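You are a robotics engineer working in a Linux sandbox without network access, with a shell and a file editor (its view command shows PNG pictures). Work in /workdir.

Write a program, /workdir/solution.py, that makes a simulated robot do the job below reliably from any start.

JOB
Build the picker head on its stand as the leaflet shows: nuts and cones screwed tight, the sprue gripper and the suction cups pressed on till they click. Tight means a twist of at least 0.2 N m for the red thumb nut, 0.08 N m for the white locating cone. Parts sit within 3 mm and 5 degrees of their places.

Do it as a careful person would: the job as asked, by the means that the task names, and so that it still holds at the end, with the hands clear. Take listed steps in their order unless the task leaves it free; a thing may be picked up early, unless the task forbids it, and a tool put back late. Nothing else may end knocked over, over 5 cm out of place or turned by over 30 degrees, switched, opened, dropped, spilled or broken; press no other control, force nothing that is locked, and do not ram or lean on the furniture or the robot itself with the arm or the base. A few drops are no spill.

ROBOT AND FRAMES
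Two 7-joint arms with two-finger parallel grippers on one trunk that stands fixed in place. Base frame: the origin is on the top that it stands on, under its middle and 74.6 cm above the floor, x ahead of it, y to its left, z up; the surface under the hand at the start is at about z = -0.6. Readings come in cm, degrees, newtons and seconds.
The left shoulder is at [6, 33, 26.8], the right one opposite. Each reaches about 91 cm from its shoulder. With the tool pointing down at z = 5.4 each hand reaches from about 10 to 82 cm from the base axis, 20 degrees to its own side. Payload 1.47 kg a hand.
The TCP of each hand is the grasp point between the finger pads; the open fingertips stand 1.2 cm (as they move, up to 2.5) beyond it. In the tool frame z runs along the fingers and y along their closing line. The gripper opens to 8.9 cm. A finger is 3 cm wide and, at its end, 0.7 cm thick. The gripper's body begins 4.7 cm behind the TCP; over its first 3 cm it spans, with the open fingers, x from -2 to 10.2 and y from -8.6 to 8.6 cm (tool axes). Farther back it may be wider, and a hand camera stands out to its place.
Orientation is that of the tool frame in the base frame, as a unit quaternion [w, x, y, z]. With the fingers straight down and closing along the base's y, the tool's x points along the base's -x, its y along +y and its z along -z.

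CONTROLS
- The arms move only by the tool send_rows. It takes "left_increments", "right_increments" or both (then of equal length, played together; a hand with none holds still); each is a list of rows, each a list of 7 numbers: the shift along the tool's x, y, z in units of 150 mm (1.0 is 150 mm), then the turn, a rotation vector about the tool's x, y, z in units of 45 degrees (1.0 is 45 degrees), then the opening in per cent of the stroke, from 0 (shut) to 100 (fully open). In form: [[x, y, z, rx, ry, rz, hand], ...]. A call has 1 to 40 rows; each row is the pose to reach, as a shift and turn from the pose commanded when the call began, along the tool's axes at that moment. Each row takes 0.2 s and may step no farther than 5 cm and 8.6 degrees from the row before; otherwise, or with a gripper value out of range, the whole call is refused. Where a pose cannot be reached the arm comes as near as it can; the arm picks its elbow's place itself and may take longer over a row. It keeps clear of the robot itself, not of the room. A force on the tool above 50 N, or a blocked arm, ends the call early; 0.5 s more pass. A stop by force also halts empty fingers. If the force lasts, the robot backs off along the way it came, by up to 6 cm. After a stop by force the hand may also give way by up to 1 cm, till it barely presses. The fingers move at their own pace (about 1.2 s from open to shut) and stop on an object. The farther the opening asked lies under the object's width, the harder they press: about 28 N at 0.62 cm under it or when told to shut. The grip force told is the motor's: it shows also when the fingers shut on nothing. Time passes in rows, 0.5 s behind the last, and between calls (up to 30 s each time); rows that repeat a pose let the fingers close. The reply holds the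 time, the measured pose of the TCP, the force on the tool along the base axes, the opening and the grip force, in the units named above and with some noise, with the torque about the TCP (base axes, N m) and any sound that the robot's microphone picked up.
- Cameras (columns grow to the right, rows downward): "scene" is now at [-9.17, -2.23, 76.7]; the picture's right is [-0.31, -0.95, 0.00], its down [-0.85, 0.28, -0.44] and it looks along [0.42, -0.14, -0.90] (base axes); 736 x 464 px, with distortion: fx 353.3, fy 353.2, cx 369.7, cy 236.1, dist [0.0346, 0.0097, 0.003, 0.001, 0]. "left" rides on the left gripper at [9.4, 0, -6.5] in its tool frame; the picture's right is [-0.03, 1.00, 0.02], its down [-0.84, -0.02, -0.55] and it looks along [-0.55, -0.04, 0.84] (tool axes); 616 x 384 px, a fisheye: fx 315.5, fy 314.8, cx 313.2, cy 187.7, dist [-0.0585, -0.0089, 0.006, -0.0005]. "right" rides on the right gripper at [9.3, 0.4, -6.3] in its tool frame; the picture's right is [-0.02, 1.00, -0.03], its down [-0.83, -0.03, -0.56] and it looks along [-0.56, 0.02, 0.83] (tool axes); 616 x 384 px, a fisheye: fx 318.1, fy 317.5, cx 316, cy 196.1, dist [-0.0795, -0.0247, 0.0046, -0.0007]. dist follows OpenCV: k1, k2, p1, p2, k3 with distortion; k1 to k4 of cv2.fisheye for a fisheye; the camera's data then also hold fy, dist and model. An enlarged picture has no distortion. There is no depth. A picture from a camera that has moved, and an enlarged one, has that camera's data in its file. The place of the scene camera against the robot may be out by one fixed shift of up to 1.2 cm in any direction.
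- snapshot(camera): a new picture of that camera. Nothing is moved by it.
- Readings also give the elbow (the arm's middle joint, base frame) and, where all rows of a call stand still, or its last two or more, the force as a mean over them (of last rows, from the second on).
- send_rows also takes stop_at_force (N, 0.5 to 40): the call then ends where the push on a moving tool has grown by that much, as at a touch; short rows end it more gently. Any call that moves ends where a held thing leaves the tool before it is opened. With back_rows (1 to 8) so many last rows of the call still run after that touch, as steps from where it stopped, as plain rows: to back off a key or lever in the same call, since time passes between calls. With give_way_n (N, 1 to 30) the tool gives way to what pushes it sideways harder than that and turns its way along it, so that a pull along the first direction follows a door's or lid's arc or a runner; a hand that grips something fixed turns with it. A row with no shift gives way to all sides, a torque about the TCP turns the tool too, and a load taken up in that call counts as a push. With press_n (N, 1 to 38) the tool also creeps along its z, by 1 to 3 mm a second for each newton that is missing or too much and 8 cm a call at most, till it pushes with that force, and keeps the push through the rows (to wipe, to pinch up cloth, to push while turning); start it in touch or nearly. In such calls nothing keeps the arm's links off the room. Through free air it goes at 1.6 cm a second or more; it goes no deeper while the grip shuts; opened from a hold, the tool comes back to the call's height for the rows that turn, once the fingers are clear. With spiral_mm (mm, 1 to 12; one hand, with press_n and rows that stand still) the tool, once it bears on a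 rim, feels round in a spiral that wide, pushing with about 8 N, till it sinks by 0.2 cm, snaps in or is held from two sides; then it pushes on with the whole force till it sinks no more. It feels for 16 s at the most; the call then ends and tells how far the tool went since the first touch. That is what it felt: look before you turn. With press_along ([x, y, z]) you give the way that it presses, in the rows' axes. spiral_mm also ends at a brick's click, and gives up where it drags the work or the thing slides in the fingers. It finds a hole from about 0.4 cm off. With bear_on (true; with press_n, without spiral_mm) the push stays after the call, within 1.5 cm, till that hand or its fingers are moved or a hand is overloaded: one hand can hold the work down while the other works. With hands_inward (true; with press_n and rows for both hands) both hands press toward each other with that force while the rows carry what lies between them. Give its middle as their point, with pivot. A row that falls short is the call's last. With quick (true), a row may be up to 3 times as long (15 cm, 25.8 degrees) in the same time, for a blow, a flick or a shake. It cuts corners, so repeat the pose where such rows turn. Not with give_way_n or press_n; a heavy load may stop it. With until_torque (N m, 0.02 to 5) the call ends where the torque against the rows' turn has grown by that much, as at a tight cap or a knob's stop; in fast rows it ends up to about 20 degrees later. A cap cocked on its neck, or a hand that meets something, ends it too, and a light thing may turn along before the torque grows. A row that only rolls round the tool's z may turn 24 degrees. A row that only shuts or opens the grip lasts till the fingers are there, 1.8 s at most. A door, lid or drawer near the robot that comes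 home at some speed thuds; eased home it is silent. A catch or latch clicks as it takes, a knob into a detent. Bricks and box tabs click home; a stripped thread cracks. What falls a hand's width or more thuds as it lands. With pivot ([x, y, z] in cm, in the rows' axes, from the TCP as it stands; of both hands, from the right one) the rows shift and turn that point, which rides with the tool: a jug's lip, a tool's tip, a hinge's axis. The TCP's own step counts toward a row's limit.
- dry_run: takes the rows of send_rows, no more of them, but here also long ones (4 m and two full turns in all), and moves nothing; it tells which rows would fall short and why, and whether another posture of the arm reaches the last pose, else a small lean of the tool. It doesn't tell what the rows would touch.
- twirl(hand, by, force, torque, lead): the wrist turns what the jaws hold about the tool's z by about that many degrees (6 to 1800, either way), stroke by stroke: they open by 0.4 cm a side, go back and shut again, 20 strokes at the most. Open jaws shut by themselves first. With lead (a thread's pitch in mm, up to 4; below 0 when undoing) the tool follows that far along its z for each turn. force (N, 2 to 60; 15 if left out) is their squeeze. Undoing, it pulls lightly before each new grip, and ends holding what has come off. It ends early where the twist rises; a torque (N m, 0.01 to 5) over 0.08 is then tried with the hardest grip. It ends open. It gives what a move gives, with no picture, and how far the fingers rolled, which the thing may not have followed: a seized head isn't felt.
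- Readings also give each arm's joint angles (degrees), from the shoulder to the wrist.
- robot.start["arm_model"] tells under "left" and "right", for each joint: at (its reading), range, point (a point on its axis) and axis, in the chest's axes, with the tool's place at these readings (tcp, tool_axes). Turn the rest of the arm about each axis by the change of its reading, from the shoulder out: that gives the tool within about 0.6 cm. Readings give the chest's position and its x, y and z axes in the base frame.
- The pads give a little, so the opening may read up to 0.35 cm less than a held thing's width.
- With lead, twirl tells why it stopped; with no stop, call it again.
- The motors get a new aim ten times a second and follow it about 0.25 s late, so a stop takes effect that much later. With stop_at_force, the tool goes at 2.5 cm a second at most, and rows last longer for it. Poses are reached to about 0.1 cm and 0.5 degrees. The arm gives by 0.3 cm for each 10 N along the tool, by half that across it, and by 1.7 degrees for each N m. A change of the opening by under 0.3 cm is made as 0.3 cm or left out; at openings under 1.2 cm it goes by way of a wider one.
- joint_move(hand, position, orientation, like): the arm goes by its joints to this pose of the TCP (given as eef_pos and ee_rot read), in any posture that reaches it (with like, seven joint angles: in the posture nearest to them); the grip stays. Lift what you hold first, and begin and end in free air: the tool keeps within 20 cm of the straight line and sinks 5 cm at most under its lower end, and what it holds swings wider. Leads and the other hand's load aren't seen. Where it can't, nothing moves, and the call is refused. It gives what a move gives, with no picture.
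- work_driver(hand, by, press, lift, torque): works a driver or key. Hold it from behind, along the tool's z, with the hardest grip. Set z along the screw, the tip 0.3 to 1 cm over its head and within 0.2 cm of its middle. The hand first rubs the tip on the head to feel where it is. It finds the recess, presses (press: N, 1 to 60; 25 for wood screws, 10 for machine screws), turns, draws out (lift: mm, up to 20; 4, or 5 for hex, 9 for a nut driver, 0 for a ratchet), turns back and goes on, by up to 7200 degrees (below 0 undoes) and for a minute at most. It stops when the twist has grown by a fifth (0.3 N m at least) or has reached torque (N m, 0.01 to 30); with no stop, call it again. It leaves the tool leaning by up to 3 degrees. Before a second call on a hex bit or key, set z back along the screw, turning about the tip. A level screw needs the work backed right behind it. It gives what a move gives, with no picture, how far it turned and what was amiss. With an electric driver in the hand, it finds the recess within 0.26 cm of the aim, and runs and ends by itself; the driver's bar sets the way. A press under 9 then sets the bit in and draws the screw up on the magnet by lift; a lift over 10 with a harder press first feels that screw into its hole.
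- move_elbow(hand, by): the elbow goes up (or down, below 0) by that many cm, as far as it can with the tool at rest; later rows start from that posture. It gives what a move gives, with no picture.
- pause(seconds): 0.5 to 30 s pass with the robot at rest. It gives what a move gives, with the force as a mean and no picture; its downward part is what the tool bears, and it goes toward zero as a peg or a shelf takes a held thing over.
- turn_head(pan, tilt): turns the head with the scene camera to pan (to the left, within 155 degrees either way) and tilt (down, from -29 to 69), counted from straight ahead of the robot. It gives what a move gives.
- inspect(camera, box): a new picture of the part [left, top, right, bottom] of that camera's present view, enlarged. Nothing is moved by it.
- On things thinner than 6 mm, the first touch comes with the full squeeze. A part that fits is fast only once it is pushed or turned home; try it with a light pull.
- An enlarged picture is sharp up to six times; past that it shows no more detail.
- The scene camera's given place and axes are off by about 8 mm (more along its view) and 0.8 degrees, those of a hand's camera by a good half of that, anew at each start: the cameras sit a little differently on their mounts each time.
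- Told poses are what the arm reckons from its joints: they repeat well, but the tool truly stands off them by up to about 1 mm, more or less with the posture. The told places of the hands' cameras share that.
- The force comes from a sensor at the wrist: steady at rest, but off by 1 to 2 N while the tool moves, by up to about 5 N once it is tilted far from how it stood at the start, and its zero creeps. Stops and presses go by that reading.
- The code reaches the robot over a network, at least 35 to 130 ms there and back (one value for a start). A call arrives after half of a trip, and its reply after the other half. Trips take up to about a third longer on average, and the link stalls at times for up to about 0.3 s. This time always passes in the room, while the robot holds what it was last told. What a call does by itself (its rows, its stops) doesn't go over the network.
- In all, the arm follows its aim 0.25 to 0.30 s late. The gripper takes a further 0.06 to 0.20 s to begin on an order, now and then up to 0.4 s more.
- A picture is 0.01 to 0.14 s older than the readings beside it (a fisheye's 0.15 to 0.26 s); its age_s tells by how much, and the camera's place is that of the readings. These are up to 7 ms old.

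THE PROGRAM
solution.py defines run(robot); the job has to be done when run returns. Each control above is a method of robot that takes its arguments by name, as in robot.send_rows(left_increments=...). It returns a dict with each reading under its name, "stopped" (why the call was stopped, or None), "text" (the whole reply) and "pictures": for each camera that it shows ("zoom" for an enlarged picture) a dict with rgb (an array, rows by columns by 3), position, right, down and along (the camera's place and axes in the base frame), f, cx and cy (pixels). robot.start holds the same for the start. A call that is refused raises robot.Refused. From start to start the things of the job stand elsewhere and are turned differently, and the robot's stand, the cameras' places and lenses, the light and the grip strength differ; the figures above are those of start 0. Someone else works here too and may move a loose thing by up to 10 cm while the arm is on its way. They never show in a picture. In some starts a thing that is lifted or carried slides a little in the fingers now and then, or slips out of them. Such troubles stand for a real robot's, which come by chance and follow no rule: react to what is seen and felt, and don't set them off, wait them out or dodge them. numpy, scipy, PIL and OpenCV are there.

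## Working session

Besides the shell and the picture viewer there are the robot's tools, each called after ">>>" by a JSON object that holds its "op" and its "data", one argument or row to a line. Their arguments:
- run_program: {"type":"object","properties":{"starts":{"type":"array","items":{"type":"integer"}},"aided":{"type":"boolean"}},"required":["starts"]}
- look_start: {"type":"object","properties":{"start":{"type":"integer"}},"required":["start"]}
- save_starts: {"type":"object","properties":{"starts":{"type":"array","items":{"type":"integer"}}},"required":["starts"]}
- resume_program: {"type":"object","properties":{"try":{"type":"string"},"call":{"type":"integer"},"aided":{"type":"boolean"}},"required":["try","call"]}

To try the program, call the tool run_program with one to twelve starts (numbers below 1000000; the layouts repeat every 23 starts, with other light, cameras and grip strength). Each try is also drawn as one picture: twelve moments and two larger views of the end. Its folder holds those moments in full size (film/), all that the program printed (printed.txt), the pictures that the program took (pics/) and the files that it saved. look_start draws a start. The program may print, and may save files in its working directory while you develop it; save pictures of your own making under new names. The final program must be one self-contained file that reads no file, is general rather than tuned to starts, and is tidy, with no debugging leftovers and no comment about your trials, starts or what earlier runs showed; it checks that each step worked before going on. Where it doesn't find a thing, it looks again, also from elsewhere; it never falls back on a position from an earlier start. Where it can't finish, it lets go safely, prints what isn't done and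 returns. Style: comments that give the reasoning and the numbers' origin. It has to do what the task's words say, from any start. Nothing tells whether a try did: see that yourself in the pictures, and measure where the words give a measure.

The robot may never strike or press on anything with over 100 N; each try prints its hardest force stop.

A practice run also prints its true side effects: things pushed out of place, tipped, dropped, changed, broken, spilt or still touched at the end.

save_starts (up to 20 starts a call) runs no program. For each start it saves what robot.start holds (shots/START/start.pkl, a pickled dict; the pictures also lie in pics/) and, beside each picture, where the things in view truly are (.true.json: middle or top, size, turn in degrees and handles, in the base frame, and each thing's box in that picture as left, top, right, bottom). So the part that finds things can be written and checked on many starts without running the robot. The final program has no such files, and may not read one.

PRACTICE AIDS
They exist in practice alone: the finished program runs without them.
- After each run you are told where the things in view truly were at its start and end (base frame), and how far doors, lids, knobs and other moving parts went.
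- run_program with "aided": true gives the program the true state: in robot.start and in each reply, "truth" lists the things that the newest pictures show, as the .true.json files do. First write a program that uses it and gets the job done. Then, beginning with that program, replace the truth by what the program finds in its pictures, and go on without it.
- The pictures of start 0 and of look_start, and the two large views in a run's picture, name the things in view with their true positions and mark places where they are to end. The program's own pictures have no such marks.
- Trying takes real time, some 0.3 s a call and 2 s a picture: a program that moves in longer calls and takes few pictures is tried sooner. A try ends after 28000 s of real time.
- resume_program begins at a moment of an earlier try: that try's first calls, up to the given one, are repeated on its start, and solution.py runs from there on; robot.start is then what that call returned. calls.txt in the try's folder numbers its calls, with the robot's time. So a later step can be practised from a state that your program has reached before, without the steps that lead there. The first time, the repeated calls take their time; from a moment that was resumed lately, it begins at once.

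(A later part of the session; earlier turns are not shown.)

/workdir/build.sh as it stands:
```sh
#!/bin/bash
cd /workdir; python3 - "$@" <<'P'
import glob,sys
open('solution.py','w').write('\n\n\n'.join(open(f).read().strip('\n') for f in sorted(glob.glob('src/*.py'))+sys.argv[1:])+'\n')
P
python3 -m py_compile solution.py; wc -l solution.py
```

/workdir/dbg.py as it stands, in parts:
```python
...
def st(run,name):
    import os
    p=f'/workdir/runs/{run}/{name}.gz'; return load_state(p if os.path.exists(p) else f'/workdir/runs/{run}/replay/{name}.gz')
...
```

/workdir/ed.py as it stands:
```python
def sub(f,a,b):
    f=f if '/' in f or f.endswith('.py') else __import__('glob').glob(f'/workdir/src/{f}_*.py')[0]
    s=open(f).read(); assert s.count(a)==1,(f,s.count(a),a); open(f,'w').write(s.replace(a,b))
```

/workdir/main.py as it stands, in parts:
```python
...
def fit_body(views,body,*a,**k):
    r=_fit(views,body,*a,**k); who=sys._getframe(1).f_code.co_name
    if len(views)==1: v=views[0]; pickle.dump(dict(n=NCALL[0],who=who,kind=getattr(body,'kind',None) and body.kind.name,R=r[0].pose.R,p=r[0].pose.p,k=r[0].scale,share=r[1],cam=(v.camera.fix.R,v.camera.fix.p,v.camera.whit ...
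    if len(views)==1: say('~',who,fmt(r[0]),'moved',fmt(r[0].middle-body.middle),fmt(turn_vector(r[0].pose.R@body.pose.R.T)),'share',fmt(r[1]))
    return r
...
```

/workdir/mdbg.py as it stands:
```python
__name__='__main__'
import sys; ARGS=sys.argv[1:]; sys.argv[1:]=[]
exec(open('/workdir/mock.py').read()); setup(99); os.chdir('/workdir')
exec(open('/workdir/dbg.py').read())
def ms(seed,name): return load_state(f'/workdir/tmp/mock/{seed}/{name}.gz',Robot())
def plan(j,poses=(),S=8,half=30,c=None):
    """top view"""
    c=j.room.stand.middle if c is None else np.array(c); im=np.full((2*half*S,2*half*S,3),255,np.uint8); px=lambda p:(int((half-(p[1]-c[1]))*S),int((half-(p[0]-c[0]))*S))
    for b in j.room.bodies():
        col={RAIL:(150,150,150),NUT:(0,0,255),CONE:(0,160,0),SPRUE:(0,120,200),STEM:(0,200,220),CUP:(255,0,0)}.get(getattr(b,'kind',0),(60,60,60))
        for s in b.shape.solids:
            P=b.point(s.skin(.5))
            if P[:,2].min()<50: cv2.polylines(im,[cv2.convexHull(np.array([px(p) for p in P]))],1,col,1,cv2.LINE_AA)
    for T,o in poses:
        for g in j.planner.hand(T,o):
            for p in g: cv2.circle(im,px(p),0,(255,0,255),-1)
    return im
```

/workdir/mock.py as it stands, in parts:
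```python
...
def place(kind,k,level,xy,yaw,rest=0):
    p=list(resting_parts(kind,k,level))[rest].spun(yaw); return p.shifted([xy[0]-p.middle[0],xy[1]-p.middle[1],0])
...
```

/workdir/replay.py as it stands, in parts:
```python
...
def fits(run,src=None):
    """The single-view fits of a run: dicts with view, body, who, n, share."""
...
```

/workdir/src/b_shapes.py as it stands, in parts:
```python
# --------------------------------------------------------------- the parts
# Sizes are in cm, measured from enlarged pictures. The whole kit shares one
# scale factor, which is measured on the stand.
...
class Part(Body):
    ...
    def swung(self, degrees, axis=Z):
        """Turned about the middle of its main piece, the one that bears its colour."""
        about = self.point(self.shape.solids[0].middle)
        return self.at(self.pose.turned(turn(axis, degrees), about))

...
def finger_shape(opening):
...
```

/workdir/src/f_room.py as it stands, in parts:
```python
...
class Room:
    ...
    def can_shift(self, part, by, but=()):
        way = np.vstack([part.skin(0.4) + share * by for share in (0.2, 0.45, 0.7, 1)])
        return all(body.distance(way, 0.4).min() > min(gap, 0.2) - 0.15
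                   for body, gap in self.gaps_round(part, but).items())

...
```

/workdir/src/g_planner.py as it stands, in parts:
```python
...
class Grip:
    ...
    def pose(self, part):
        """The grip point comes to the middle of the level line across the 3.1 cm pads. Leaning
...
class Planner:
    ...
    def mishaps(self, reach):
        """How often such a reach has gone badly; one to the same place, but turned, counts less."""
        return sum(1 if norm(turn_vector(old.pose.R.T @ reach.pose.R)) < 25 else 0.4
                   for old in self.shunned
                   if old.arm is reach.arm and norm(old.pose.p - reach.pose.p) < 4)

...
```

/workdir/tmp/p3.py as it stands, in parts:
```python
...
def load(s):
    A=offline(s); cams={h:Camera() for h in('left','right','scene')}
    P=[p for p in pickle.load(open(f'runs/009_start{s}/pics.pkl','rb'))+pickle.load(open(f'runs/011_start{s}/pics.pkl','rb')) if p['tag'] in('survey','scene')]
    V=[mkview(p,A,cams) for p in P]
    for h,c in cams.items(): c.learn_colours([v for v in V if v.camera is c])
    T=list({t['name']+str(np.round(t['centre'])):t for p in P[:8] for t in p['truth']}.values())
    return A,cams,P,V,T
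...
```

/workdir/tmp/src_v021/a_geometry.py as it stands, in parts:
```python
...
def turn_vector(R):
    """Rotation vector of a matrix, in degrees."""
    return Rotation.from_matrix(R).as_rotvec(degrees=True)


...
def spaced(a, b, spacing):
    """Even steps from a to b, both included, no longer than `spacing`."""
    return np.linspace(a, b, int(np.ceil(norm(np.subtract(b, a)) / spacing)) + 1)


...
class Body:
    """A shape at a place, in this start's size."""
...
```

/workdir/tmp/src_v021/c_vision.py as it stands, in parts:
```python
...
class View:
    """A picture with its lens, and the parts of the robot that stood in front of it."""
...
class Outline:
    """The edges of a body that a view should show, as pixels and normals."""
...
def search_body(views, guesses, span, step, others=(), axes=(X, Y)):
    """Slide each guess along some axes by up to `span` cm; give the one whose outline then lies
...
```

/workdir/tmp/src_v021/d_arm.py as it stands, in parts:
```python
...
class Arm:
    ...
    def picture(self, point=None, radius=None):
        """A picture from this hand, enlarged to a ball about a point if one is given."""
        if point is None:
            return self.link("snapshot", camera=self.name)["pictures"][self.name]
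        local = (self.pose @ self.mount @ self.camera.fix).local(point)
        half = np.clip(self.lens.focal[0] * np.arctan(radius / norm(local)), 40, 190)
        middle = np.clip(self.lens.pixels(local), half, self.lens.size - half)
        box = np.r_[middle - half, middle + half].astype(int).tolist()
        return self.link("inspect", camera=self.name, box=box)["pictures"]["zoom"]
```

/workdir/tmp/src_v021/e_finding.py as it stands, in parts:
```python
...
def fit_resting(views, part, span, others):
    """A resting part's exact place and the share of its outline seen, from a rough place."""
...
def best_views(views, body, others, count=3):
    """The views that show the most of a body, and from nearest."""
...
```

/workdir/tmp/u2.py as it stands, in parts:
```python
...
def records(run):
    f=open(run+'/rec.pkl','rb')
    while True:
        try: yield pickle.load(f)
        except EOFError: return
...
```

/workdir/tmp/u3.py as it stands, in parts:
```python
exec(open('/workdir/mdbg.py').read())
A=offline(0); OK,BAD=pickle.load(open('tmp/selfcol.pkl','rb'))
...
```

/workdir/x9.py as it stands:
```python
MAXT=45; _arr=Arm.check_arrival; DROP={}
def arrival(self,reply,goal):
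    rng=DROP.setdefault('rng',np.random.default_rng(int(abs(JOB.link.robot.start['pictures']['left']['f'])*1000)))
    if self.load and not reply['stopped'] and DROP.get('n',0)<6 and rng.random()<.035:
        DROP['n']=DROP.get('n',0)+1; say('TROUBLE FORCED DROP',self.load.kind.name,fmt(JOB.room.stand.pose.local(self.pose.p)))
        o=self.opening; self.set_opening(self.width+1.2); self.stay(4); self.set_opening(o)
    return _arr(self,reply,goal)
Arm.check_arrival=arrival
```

```bash
cd /workdir && cat > tmp/u5.py <<'E'
exec(open('/workdir/mdbg.py').read())
def records(run):
    f=open(run+'/rec.pkl','rb')
    while True:
        try: yield pickle.load(f)
        except EOFError: return
ims=[]
for spec in ARGS:
    run,ns=spec.split(':'); ns=[int(x) for x in ns.split(',')]; n=-1; last=None
    for c,a,r in records('runs/'+run):
        if isinstance(r,str): continue
        n+=1
        if c in('inspect','snapshot'): last=(n,list(r['pictures'].values())[0])
        if n in ns:
            im=cv2.imdecode(last[1]['rgb'],-1)[...,::-1]; im=cv2.resize(im,(400*im.shape[1]//im.shape[0],400),interpolation=cv2.INTER_AREA); cv2.putText(im,str(last[0]),(5,20),0,.6,(0,0,255)); ims.append(im)
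cv2.imwrite('tmp/u5.png',np.hstack(ims))
E
python3 tmp/u5.py 021_start32:644,661 021_start27:525; cat src/c_vision.py
```

```text
# ------------------------------------------------------------------ vision

def told_camera_pose(picture):
    axes = np.array([picture["right"], picture["down"], picture["along"]], float).T
    return Pose(Rotation.from_matrix(axes).as_matrix(), picture["position"])


def sample(image, pixels):
    """Bilinear values at an (n, m, 2) array of pixel places."""
    return cv2.remap(image, pixels.astype(np.float32), None, cv2.INTER_LINEAR,
                     borderMode=cv2.BORDER_REPLICATE)


def ramp(value, low, high):
    return np.clip((value - low) / (high - low), 0, 1)


def solid_clouds(bodies):
    return [body.point(solid.skin(max(body.radius / 12, 0.6)))
            for body in bodies for solid in body.shape.solids]


@dataclass(eq=False)
class Camera:
    """What is learnt about a camera while it is used."""
    fix: Pose = Pose()            # its true pose in its told one
    white: tuple = None           # how it shows the white of the walls and the arms
    bench: tuple = None           # the bench's log(red / green) and log(blue / green)

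    def learn_colours(self, views):
        pixels = np.vstack([view.rgb[::3, ::3].reshape(-1, 3) for view in views])
        pixels = pixels[pixels.max(1) < 250]
        light = pixels.min(1)
        self.white = np.median(pixels[light >= np.percentile(light, 88)], 0).astype(np.float32)
        # The bench is the one large surface that is short of red.
        tints = np.vstack([np.dstack(view.tints()).reshape(-1, 3)[::7] for view in views])
        tints = tints[tints[:, 2] > -2.2]
        self.bench = np.median(tints[tints[:, 0] < 0.6 * np.percentile(tints[:, 0], 5), :2], 0)


class View:
    """A picture with its lens, and the parts of the robot that stood in front of it."""

    def __init__(self, picture, camera, own_bodies=(), own_balls=()):
        self.picture, self.camera = picture, camera
        self.own_bodies, self.own_balls = own_bodies, own_balls
        self.rgb = np.ascontiguousarray(picture["rgb"], np.uint8)
        self.size = np.array(self.rgb.shape[1::-1])
        self.focal = np.array([picture["f"], picture.get("fy", picture["f"])])
        self.centre = np.array([picture["cx"], picture["cy"]])
        self.model, self.dist = picture.get("model"), picture.get("dist")
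        self.told = told_camera_pose(picture)
        self._slopes = None

    @property
    def pose(self):
        return self.told @ self.camera.fix

    def reduced(self, point, pixels_per_cm):
        """The same view with no more than so many pixels to the cm at a point."""
        factor = int(self.pixels_per_cm(point) / pixels_per_cm + 0.5)
        if factor < 2:
            return self
        width, height = self.size // factor
        rgb = cv2.resize(self.rgb[:height * factor, :width * factor], (width, height),
                         interpolation=cv2.INTER_AREA)
        (f, fy), (cx, cy) = self.focal / factor, (self.centre + 0.5) / factor - 0.5
        return View({**self.picture, "rgb": rgb, "f": f, "fy": fy, "cx": cx, "cy": cy},
                    self.camera, self.own_bodies, self.own_balls)

    def pixels(self, local):
        """Pixel places of points given in the camera's own axes."""
        x, y, z = np.moveaxis(local, -1, 0)
        k = self.dist
        if self.model == "fisheye":
            r = np.maximum(np.hypot(x, y), 1e-9)
            a = np.arctan2(r, z)
            # Past 1.45 rad the polynomial folds back; such points are sent off the picture.
            gain = np.where(a < 1.45, a * np.polyval([*k[::-1], 1], a * a), 9) / r
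            x, y = x * gain, y * gain
        else:
            z = np.maximum(z, 1e-3)
            x, y = x / z, y / z
            if k is not None:
                rr = x * x + y * y
                gain = 1 + k[0] * rr + k[1] * rr ** 2 + k[4] * rr ** 3
                gain = np.where(rr < 3, gain, 9)
                x, y = (x * gain + 2 * k[2] * x * y + k[3] * (rr + 2 * x * x),
                        y * gain + k[2] * (rr + 2 * y * y) + 2 * k[3] * x * y)
        return np.stack([x, y], -1) * self.focal + self.centre

    def project(self, points):
        return self.pixels(self.pose.local(points))

    def rays(self, pixels):
        """Directions in the base frame; the lens model is inverted by iteration."""
        wanted = (np.asarray(pixels, float) - self.centre) / self.focal
        flat = wanted.copy()
        for _ in range(1 if self.dist is None else 15):
            a = norm(flat, axis=-1, keepdims=True)
            if self.model == "fisheye":
                a = np.minimum(a, 1.44)
                local = np.concatenate([unit(flat) * np.sin(a), np.cos(a)], -1)
            else:
                local = np.concatenate([flat, np.ones_like(a)], -1)
            flat += wanted - (self.pixels(local) - self.centre) / self.focal
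        return unit(local) @ self.pose.R.T

    def on_level(self, pixels, z):
        rays = self.rays(pixels)
        return self.pose.p + rays * (z - self.pose.p[2]) / np.minimum(rays[..., 2:], -1e-3)

    def shows(self, pixels, border=3):
        return ((pixels >= border) & (pixels < self.size - border)).all(-1)

    def pixels_per_cm(self, point):
        return self.focal[0] / norm(point - self.pose.p)

    def tints(self):
        """Logarithms of red and of blue over green, and of the lightness against white."""
        image = (cv2.GaussianBlur(self.rgb.astype(np.float32), (0, 0), 1) + 2) / self.camera.white
        red, green, blue = np.log(cv2.split(image))
        return red - green, blue - green, np.log(image.mean(2))

    @cached_property
    def colours(self):
        """For each colour, how well each pixel shows it, from 0 to 1. The bounds lie in the
        gaps between the clusters that the materials form among these logarithms."""
        red, blue, light = self.tints()
        bench_red, bench_blue = self.camera.bench
        benchlike = red / bench_red                     # sheen takes it from 1 toward 0
        beside = blue - np.clip(benchlike, 0, 1.6) * bench_blue
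        grey = ramp(abs(benchlike), 0.45, 0.25) * ramp(abs(blue), 0.35, 0.2)
        maps = {
            "bench": ramp(benchlike, 0.3, 0.5) * ramp(abs(beside), 0.25, 0.15)
                     * ramp(light, -2.4, -2.1),
            "red": ramp(red + 0.6 * np.minimum(blue, 0), 0.12, 0.35) * ramp(light, -2.6, -2.2),
            "blue": ramp(blue - max(bench_blue, 0), 0.12, 0.3) * ramp(red, -0.1, -0.25),
            "brass": ramp(-np.maximum(beside, blue) - np.maximum(red, 0), 0.1, 0.3)
                     * ramp(light, -2.5, -2.1),
            "pale": grey * ramp(light, -1.05, -0.75),
            "dark": grey * ramp(light, -0.6, -0.9)}
        return {name: image.astype(np.float32) for name, image in maps.items()}

    def only(self, colour):
        """The same view, white where it shows a colour and black elsewhere."""
        rgb = np.dstack([255 * (cv2.blur(self.colours[colour], (3, 3)) > 0.4)] * 3)
        return View({**self.picture, "rgb": rgb}, self.camera, self.own_bodies, self.own_balls)

    def blot(self, mask, clouds):
        """A mask with 0 over each cloud of points."""
        mask = mask.copy()
        for cloud in clouds:
            pixels = self.project(cloud)
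            pixels = pixels[self.shows(pixels, -self.size.max())]
            if len(pixels):
                cv2.fillConvexPoly(mask, cv2.convexHull(pixels.round().astype(np.int32)), 0)
        return cv2.erode(mask, np.ones((3, 3)), borderValue=0)

    @cached_property
    def unhidden(self):
        """1 where the picture shows neither the robot nor the fisheye's black rim."""
        mask = np.zeros(self.rgb.shape[:2], np.float32)
        rim = 0.93 * self.focal[0] if self.model == "fisheye" else 9 * self.focal[0]
        cv2.circle(mask, self.centre.astype(int), int(rim), 1, cv2.FILLED)
        ball = unit(Box(2, 2, -1, 1).skin(0.7))
        return self.blot(mask, [*solid_clouds(self.own_bodies),
                                *(b[:3] + b[3] * ball for b in self.own_balls)])

    def uncovered(self, bodies):
        return self.blot(self.unhidden, solid_clouds(bodies))

    def edge_strength(self, pixels, normals):
        """Colour change per pixel across given normals. The root evens out dark and light."""
        if self._slopes is None:
            image = np.sqrt(self.rgb.astype(np.float32) + 8) * 16
            image = cv2.GaussianBlur(image, (0, 0), 1.2 if self.dist is None else 0.7)
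            self._slopes = [cv2.Sobel(image, -1, *order, scale=1 / 8) for order in ((1, 0), (0, 1))]
            self.grain = np.median(norm(self._slopes[0][::4, ::4], axis=2))
        across = sum(sample(slope, pixels) * normals[:, None, k, None]
                     for k, slope in enumerate(self._slopes))
        return norm(across, axis=2) / max(3 * self.grain, 1.2)


class Outline:
    """The edges of a body that a view should show, as pixels and normals."""

    def __init__(self, view, body, others=()):
        local, tangents = body.edges(view.pose.p)
        points = body.point(local)
        pixels = view.project(points)
        along = (view.project(points + 0.01 * tangents) - pixels) / 0.01
        self.gain = view.pixels_per_cm(body.middle)
        keep = view.shows(pixels) & (norm(along, axis=1) > 0.25 * self.gain)
        keep[keep] = in_sight(points[keep], view.pose.p, [body, *others])
        self.view, self.keep, self.local, self.pixels = view, keep, local[keep], pixels[keep]
        self.normals = unit(along[keep])[:, ::-1] * [1, -1]

    def match(self, reach):
        """Find the picture's edge within `reach` pixels of each point, favouring near ones."""
        steps = np.arange(-np.ceil(reach) - 1, np.ceil(reach) + 2)
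        s = self.view.edge_strength(
            self.pixels[:, None] + steps[:, None] * self.normals[:, None], self.normals)
        before, peak, after = s[:, :-2], s[:, 1:-1], s[:, 2:]
        merit = np.sqrt(peak) * ((peak >= before) & (peak > after) & (peak > 1))
        merit = merit * np.exp(-(steps[1:-1] / reach) ** 2)
        best = np.arange(len(s)), merit.argmax(1)
        bend = np.minimum(before[best] - 2 * peak[best] + after[best], -1e-6)
        self.offsets = steps[1:-1][best[1]] + np.clip((before - after)[best] / (2 * bend), -1, 1)
        self.weights = np.where(merit[best] > 0, np.minimum(peak[best] / 4, 1), 0)
        self.targets = self.pixels + self.offsets[:, None] * self.normals
        return self

    def misses(self, body, camera=None):
        """How far, in pixels, the matched edges lie from those of a body so placed."""
        local = (camera or self.view.pose).local(body.point(self.local))
        return ((self.view.pixels(local) - self.targets) * self.normals).sum(1)


def robust_fit(misses, weights, x, spread, tolerance, rounds=3):
    """Gauss-Newton that discounts misses beyond `tolerance`, with x held to 0 +- spread."""
    x = np.array(x, float)
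    r = misses(x)
    J = np.array([(misses(x + 1e-4 * e) - r) / 1e-4 for e in np.eye(len(x))]).T
    prior = np.diag(1 / np.square(spread))
    for _ in range(rounds):
        w = weights / (1 + (r / tolerance) ** 2) ** 2 / tolerance ** 2
        step = -np.linalg.solve(J.T @ (J * w[:, None]) + prior, J.T @ (w * r) + prior @ x)
        x, r = x + step, r + J @ step
    return x


def fit_body(views, body, spread, others=(), axes=np.eye(3), reach=0.2):
    """Move a body onto the edges in the views. `spread` tells how far it may be off, in cm
    and degrees about `axes`. Gives the body and the share of its outline that was seen."""
    def placed(x):
        return body.at(body.pose.nudged(np.r_[axes @ x[:3], axes @ x[3:]], body.middle))

    def outlines(x, reach):
        found = [Outline(view, placed(x), [*others, *view.own_bodies]) for view in views]
        return [o.match(max(reach * o.gain, 2.5)) for o in found if len(o.pixels)]

    x = np.zeros(6)
    for r in np.geomspace(reach, 0.025, 5):
        seen = outlines(x, r)
        if not seen:
            return body, 0.0
        # Neighbouring points err alike, so each counts for a tenth of a measurement.
        x = robust_fit(lambda x: np.concatenate([o.misses(placed(x)) for o in seen]),
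                       np.concatenate([o.weights for o in seen]) / 10, x, spread,
                       max(r * seen[0].gain / 2, 1.2))
    hits = [(abs(o.misses(placed(x))) < max(0.025 * o.gain, 1.2)) & (o.weights > 0) for o in seen]
    return placed(x), np.concatenate(hits).mean()


def search_body(views, guesses, span, step, others=(), axes=(X, Y)):
    """Slide each guess along some axes by up to `span` cm; give the one whose outline then lies
    best on edges. The views are coarsened until an edge is about as wide as a step."""
    views = [view.reduced(guesses[0].middle, 1.7 / step) for view in views]
    steps = spaced(-span, span, step)
    shifts = lattice(*[steps] * len(axes)).reshape(-1, len(axes)) @ np.array(axes)
    found = []
    for body in guesses:
        total, count = np.zeros(len(shifts)), 10
        for view in views:
            outline = Outline(view, body, [*others, *view.own_bodies])
            if len(outline.pixels):
                pixels = view.project(body.point(outline.local)[:, None] + shifts)
                strength = view.edge_strength(pixels, outline.normals)
                total, count = total + (strength / (strength + 2)).sum(0), count + len(pixels)
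        found.append((total.max() / count, body.shifted(shifts[total.argmax()])))
    return max(found, key=lambda pair: pair[0])[1]
```

View /workdir/tmp/u5.png

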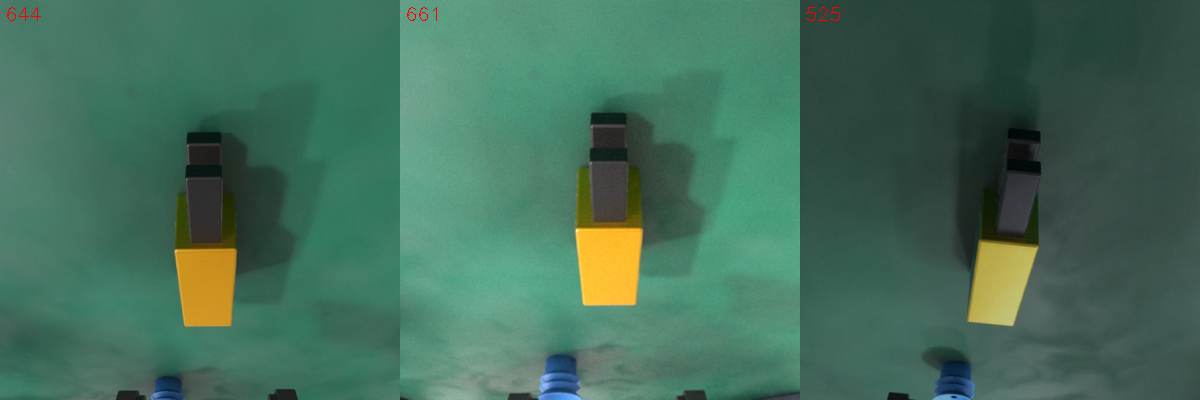

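```bash
cd /workdir && sed -n 1,25p dev.py | cut -c1-220; cat > tmp/u6.py <<'E'
exec(open('/workdir/mdbg.py').read())
def records(run):
    f=open(run+'/rec.pkl','rb')
    while True:
        try: yield pickle.load(f)
        except EOFError: return
def decode(r): return {**r,'pictures':{k:{**p,'rgb':cv2.imdecode(p['rgb'],-1)} for k,p in r['pictures'].items()}}
def zoom(j,run,N):
    n=-1;rd={}
    for c,a,r in records('runs/'+run):
        if isinstance(r,str): continue
        n+=1; rd={**rd,**r}
        if n==N:
            arm=j.arms[a['camera']=='right']; j.link.readings=rd
            v=View(list(decode(r)['pictures'].values())[0],arm.camera,[Body(finger_shape(arm.width),arm.pose)]); v.truth=r.get('truth'); return v
if ARGS==['go']:
  ims=[]
  for run,n in(('021_start32',644),('021_start32',661),('021_start27',525)):
    j=st(run,f't{n}'); part=j.args[0]; v=zoom(j,run,n); print(fmt(part),[(t['centre'],t['yaw']) for t in v.truth if 'sprue' in t['name']],j.room.level)
    b=search_body([v],[part.swung(y) for y in spaced(-10,10,3.4)],1,.1); b2,sh=fit_body([v],b,[.3,.3,.02,.05,.05,4],reach=.2); b3,sh3=fit_body([v],b,[.3,.3,.3,3,3,4],reach=.2); print(fmt(b2),sh,fmt(b3),sh3,fmt(turn_vector(b3.pose.R@b2.pose.R.T)))
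    im=cv2.resize(v.rgb[...,::-1],None,fx=2,fy=2)
    for p in Outline(v,b2).pixels: cv2.circle(im,(2*p+.5).round().astype(int),1,(0,0,255),-1)
    ims.append(im[300:1050,430:830])
  cv2.imwrite('tmp/u5.png',np.hstack(ims))
E
python3 tmp/u6.py go
```

```text
import glob,pickle,json,sys,time
for f in sorted(glob.glob('/workdir/src/*.py')): exec(compile(open(f).read(),f,'exec'))
def draw(view,bodies,others=(),match=None,im=None):
    im=view.rgb[:,:,::-1].copy() if im is None else im
    for b in bodies:
        o=Outline(view,b,[x for x in [*bodies,*others] if x is not b])
        good=np.ones(len(o.pixels),bool)
        if match and len(good): o.match(match); good=(o.weights>0)&(abs(o.offsets)<1.5)
        for u,g in zip(o.pixels,good): cv2.circle(im,tuple(np.round(u*8).astype(int)),8,(0,255,0) if g else (255,0,255),-1,cv2.LINE_AA,3)
    return im
def tile(ims,out,sz=None,cols=3,labels=None):
    H=max(i.shape[0] for i in ims);W=max(i.shape[1] for i in ims);o=[]
    for k,im in enumerate(ims):
        c=np.zeros((H,W,3),np.uint8); c[:im.shape[0],:im.shape[1]]=im
        if sz: c=cv2.resize(c,(sz,sz*H//W),interpolation=cv2.INTER_AREA)
        if labels is not None: cv2.putText(c,str(labels[k]),(5,16),0,.5,(0,255,255),1,cv2.LINE_AA)
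        o.append(c)
    while len(o)%cols: o.append(o[0]*0)
    cv2.imwrite(out,np.vstack([np.hstack(o[i:i+cols]) for i in range(0,len(o),cols)]))
def tri(views,px):
    A=np.zeros((3,3));b=np.zeros(3)
    for v,u in zip(views,px):
        d=v.rays(np.array(u,float));M=np.eye(3)-np.outer(d,d);A+=M;b+=M@v.pose.p
    return np.linalg.solve(A,b)
np.set_printoptions(precision=3,suppress=True,linewidth=160)
gripper@[29.80 11.77 0.75]/90 [([29.7, 11.6, 0.7], 150.0)] -0.5741360654299186
gripper@[29.76 11.59 0.75]/90 0.5793103448275863 gripper@[29.72 11.50 0.65]/90 0.6870748299319728 [-0.54 -0.38 0.04]
gripper@[29.79 11.67 0.75]/90 [([29.7, 11.6, 0.7], 150.0)] -0.5741360654299186
gripper@[29.82 11.57 0.75]/90 0.6027397260273972 gripper@[29.77 11.51 0.69]/90 0.6575342465753424 [-0.21 0.43 0.07]
gripper@[29.12 2.54 1.20]/90 [([28.5, 2.6, 1.2], -180.0)] 0.0003162279232213905
gripper@[28.52 2.64 1.20]/90 0.5463414634146342 gripper@[28.48 2.67 1.14]/90 0.6019417475728155 [-0.51 2.22 0.88]
```

View /workdir/tmp/u5.png

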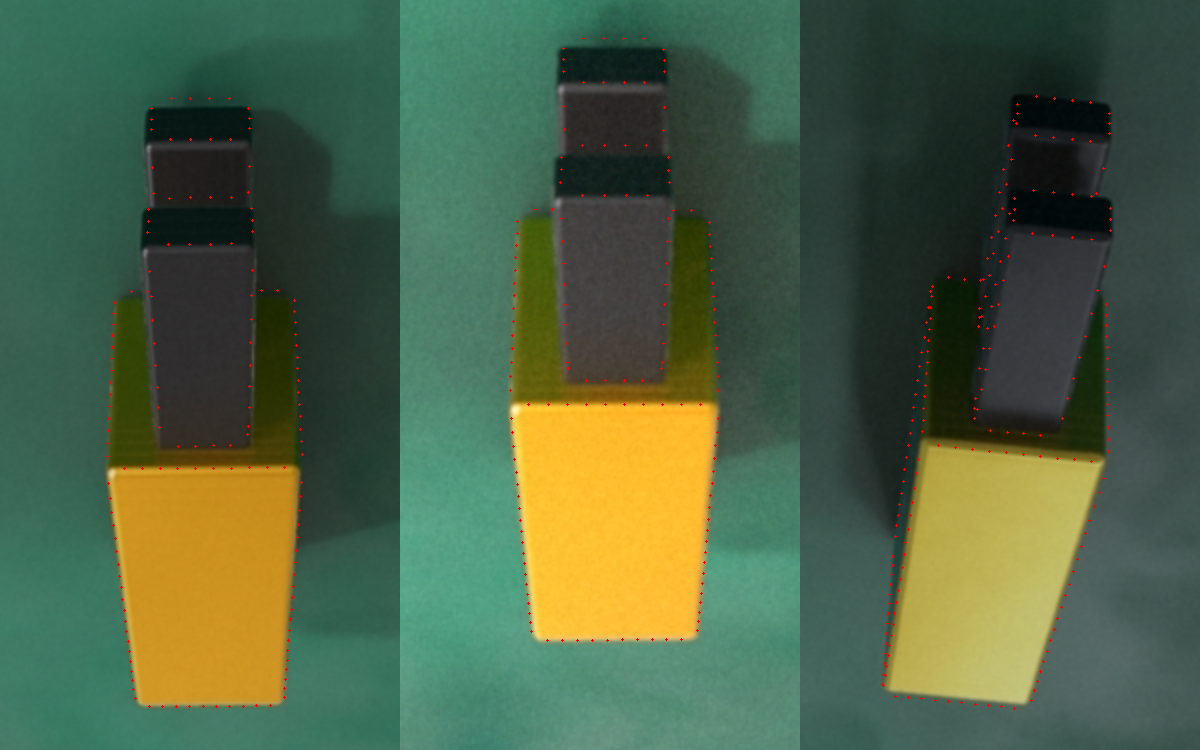

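```bash
cd /workdir && grep -n "BARRED" src/*.py | cut -c1-120 && grep -n "mishaps" src/*.py | cut -c1-140 && grep -n "fit_resting" src/*.py
```

```text
src/b_shapes.py:148:BARRED = [fixed(Box(16.4, 13, 0, 9), pose=foot.pose) for foot in ARM_FEET]
src/f_room.py:35:                for body in (*self.bodies(), self.clutter, *BARRED) if body and body not in but]
src/g_planner.py:258:        obstacles = self.room.obstacles(ROBOT_BASE + BARRED)
src/g_planner.py:145:    def mishaps(self, reach):
src/g_planner.py:197:        return reach.cost + worst + max(25 - to_limits, 0) / 15 + 5 * self.mishaps(reach)
src/e_finding.py:158:def fit_resting(views, part, span, others):
src/e_finding.py:188:            part, share = fit_resting(best_views(chart.views, part, others), part, 0.8, others)
src/h_job.py:253:        seen, share = max((fit_resting([view], guess, 1.0, others)
```

```bash
cd /workdir && PYTHONPATH=. python3 - <<'E'
from ed import sub
sub('e','''    """A resting part's exact place and the share of its outline seen, from a rough place."""''',
'''    """A resting part's exact place and the share of its outline seen, from a rough place. A part
    that lies gets a second fit, turned end for end."""''')
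sub('e','''        fits.append(fit_body(views, body, spread, others, reach=2 * step))
    return max(fits, key=lambda fit: fit[1])
''','''        fits.append(fit_body(views, body, spread, others, reach=2 * step))
    return fits
''')
sub('e','''            part, share = fit_resting(best_views(chart.views, part, others), part, 0.8, others)
            # Where the pictures leave it open, a part more likely lies in its steadiest way.
            found.append((merit / 2 + share - 0.1 * (rest > 0), part))
''','''            fits = fit_resting(best_views(chart.views, part, others), part, 0.8, others)
            # Where the pictures leave it open, a part more likely lies in its steadiest way.
            found += [(merit / 2 + share - 0.1 * (rest > 0), fitted) for fitted, share in fits]
''')
sub('h','''        seen, share = max((fit_resting([view], guess, 1.0, others)
                           for guess in (part, by_colour) if guess), key=lambda fit: fit[1])
''','''        fits = [fit for guess in (part, by_colour) if guess
                for fit in fit_resting([view], guess, 1.0, others)]
        # One picture overrules the map on which way a part points only if it does so clearly.
        seen, share = max(fits, key=lambda fit: fit[1] + 0.05 * (fit[0].pose.axis @ part.pose.axis))
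''')
sub('g','''            if cost == np.inf or not self.room.can_shift(part, reach.back, but):
''','''            if cost == np.inf or self.mishaps(reach) >= 3 or not self.room.can_shift(part, reach.back, but):
''')
sub('h','        for _ in range(20):\n            try:\n                self.empty','        for _ in range(30):\n            try:\n                self.empty')
E
python3 lg.py 021_start32 915 921 | grep rows | cut -c1-130; python3 lg.py 021_start32 1000 1006 | grep rows | cut -c1-130;  python3 lg.py 021_start29 129 135 | grep rows | cut -c1-130; for s in 23 25 27 28 29 31 32 33; do echo $s $(grep -c "held thing left" runs/021_start$s/log.txt) $(grep "measure_load.*moved" runs/021_start$s/log.txt | awk 'NR%2==1{a=$NF} NR%2==0{if($NF>a+0.12 && $NF>0.5) n++; t++} END{print "slid",n+0,"of",t}'); done
```

```text
. 916 1868.3 rows R 1 [25.52 -50.16 11.65] F [-0.1 -0.2 -0.8] w 3.17 0.0
. 917 1871.7 rows R 14 {s4} [25.48 -50.14 4.67] F [0.0 -0.2 -0.8] w 3.17 0.2
. 918 1873.1 rows R 1 [25.46 -50.13 4.67] F [-0.1 -0.5 -0.9] w 1.75 24.8
. 919 1874.0 rows R 2 [25.46 -50.13 4.67] F [-0.2 -0.2 -1.2] w 1.73 25.0
. 920 1875.4 rows R 3 [25.43 -50.12 6.77] F [0.0 -0.2 -1.1] w 0.72 0.0 STOP: the held thing left the tool
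. 921 1876.5 rows R 3 [25.39 -50.08 11.66] F [0.2 -0.4 -1.3] w 0.72 0.1
 . 1001 2005.8 rows R 1 [5.97 -55.40 11.32] F [0.5 -0.2 -1.2] w 3.17 0.1
 . 1002 2009.2 rows R 14 {s4} [5.97 -55.37 4.46] F [0.3 -0.1 -1.2] w 3.12 0.0
 . 1003 2010.6 rows R 1 [5.96 -55.37 4.47] F [0.1 -0.4 -1.2] w 1.73 26.0
 . 1004 2011.6 rows R 2 [5.96 -55.37 4.47] F [0.2 -0.2 -1.2] w 1.73 25.8
 . 1005 2013.3 rows R 4 [5.97 -55.33 6.52] F [0.6 -0.3 -1.5] w 0.67 0.1 STOP: the held thing left the tool
 . 1006 2014.7 rows R 3 [5.97 -55.27 11.45] F [0.2 -0.6 -1.5] w 0.67 0.1
  . 130 222.1 rows L 1 [28.68 -16.28 10.18] F [-0.1 0.2 0.0] w 2.53 0.0
  . 131 225.5 rows L 14 {s4} [28.77 -16.11 3.18] F [-0.5 0.0 0.1] w 2.53 0.0
  . 132 226.8 rows L 1 [28.75 -16.13 3.20] F [-0.7 -0.1 0.2] w 1.91 26.4
  . 133 227.8 rows L 2 [28.75 -16.13 3.20] F [-0.7 -0.1 0.2] w 1.91 26.7
  . 134 229.3 rows L 4 [28.82 -16.10 5.37] F [0.2 0.0 0.2] w 0.84 0.1 STOP: the held thing left the tool
  . 135 230.5 rows L 3 [28.83 -16.04 10.31] F [0.1 0.3 -0.1] w 0.84 0.1
23 2 slid 2 of 10
25 0 slid 0 of 2
27 0 slid 2 of 26
28 0 slid 5 of 23
29 1 slid 2 of 13
31 0 slid 1 of 13
32 2 slid 5 of 25
33 0 slid 4 of 22
```

```bash
cd /workdir && ./build.sh; (python3 mock.py 6 9 0 4 & python3 mock.py 5 10 11 106; wait)
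```

```text
2491 solution.py
5 built 15 98s 642 7 0 
6 built 15 193s 668 8 0 {'the locating cone needs another grip.': 1}
10 built 15 110s 660 8 0 
11 built 15 82s 562 4 0 
9 built 15 121s 712 8 0 
106 built 15 104s 779 10 4 {"the cup stem's seat is out of reach.": 2, 'there is no clear way for the left arm.': 1, "the suction cup's seat is out of reach.": 2}
0 built 15 114s 684 8 0 
4 built 15 124s 681 7 0 
```

```bash
cd /workdir && ./build.sh harness.py main.py x9.py && rm -rf tmp/src_v022 && cp -r src tmp/src_v022
```

```text
2614 solution.py
```

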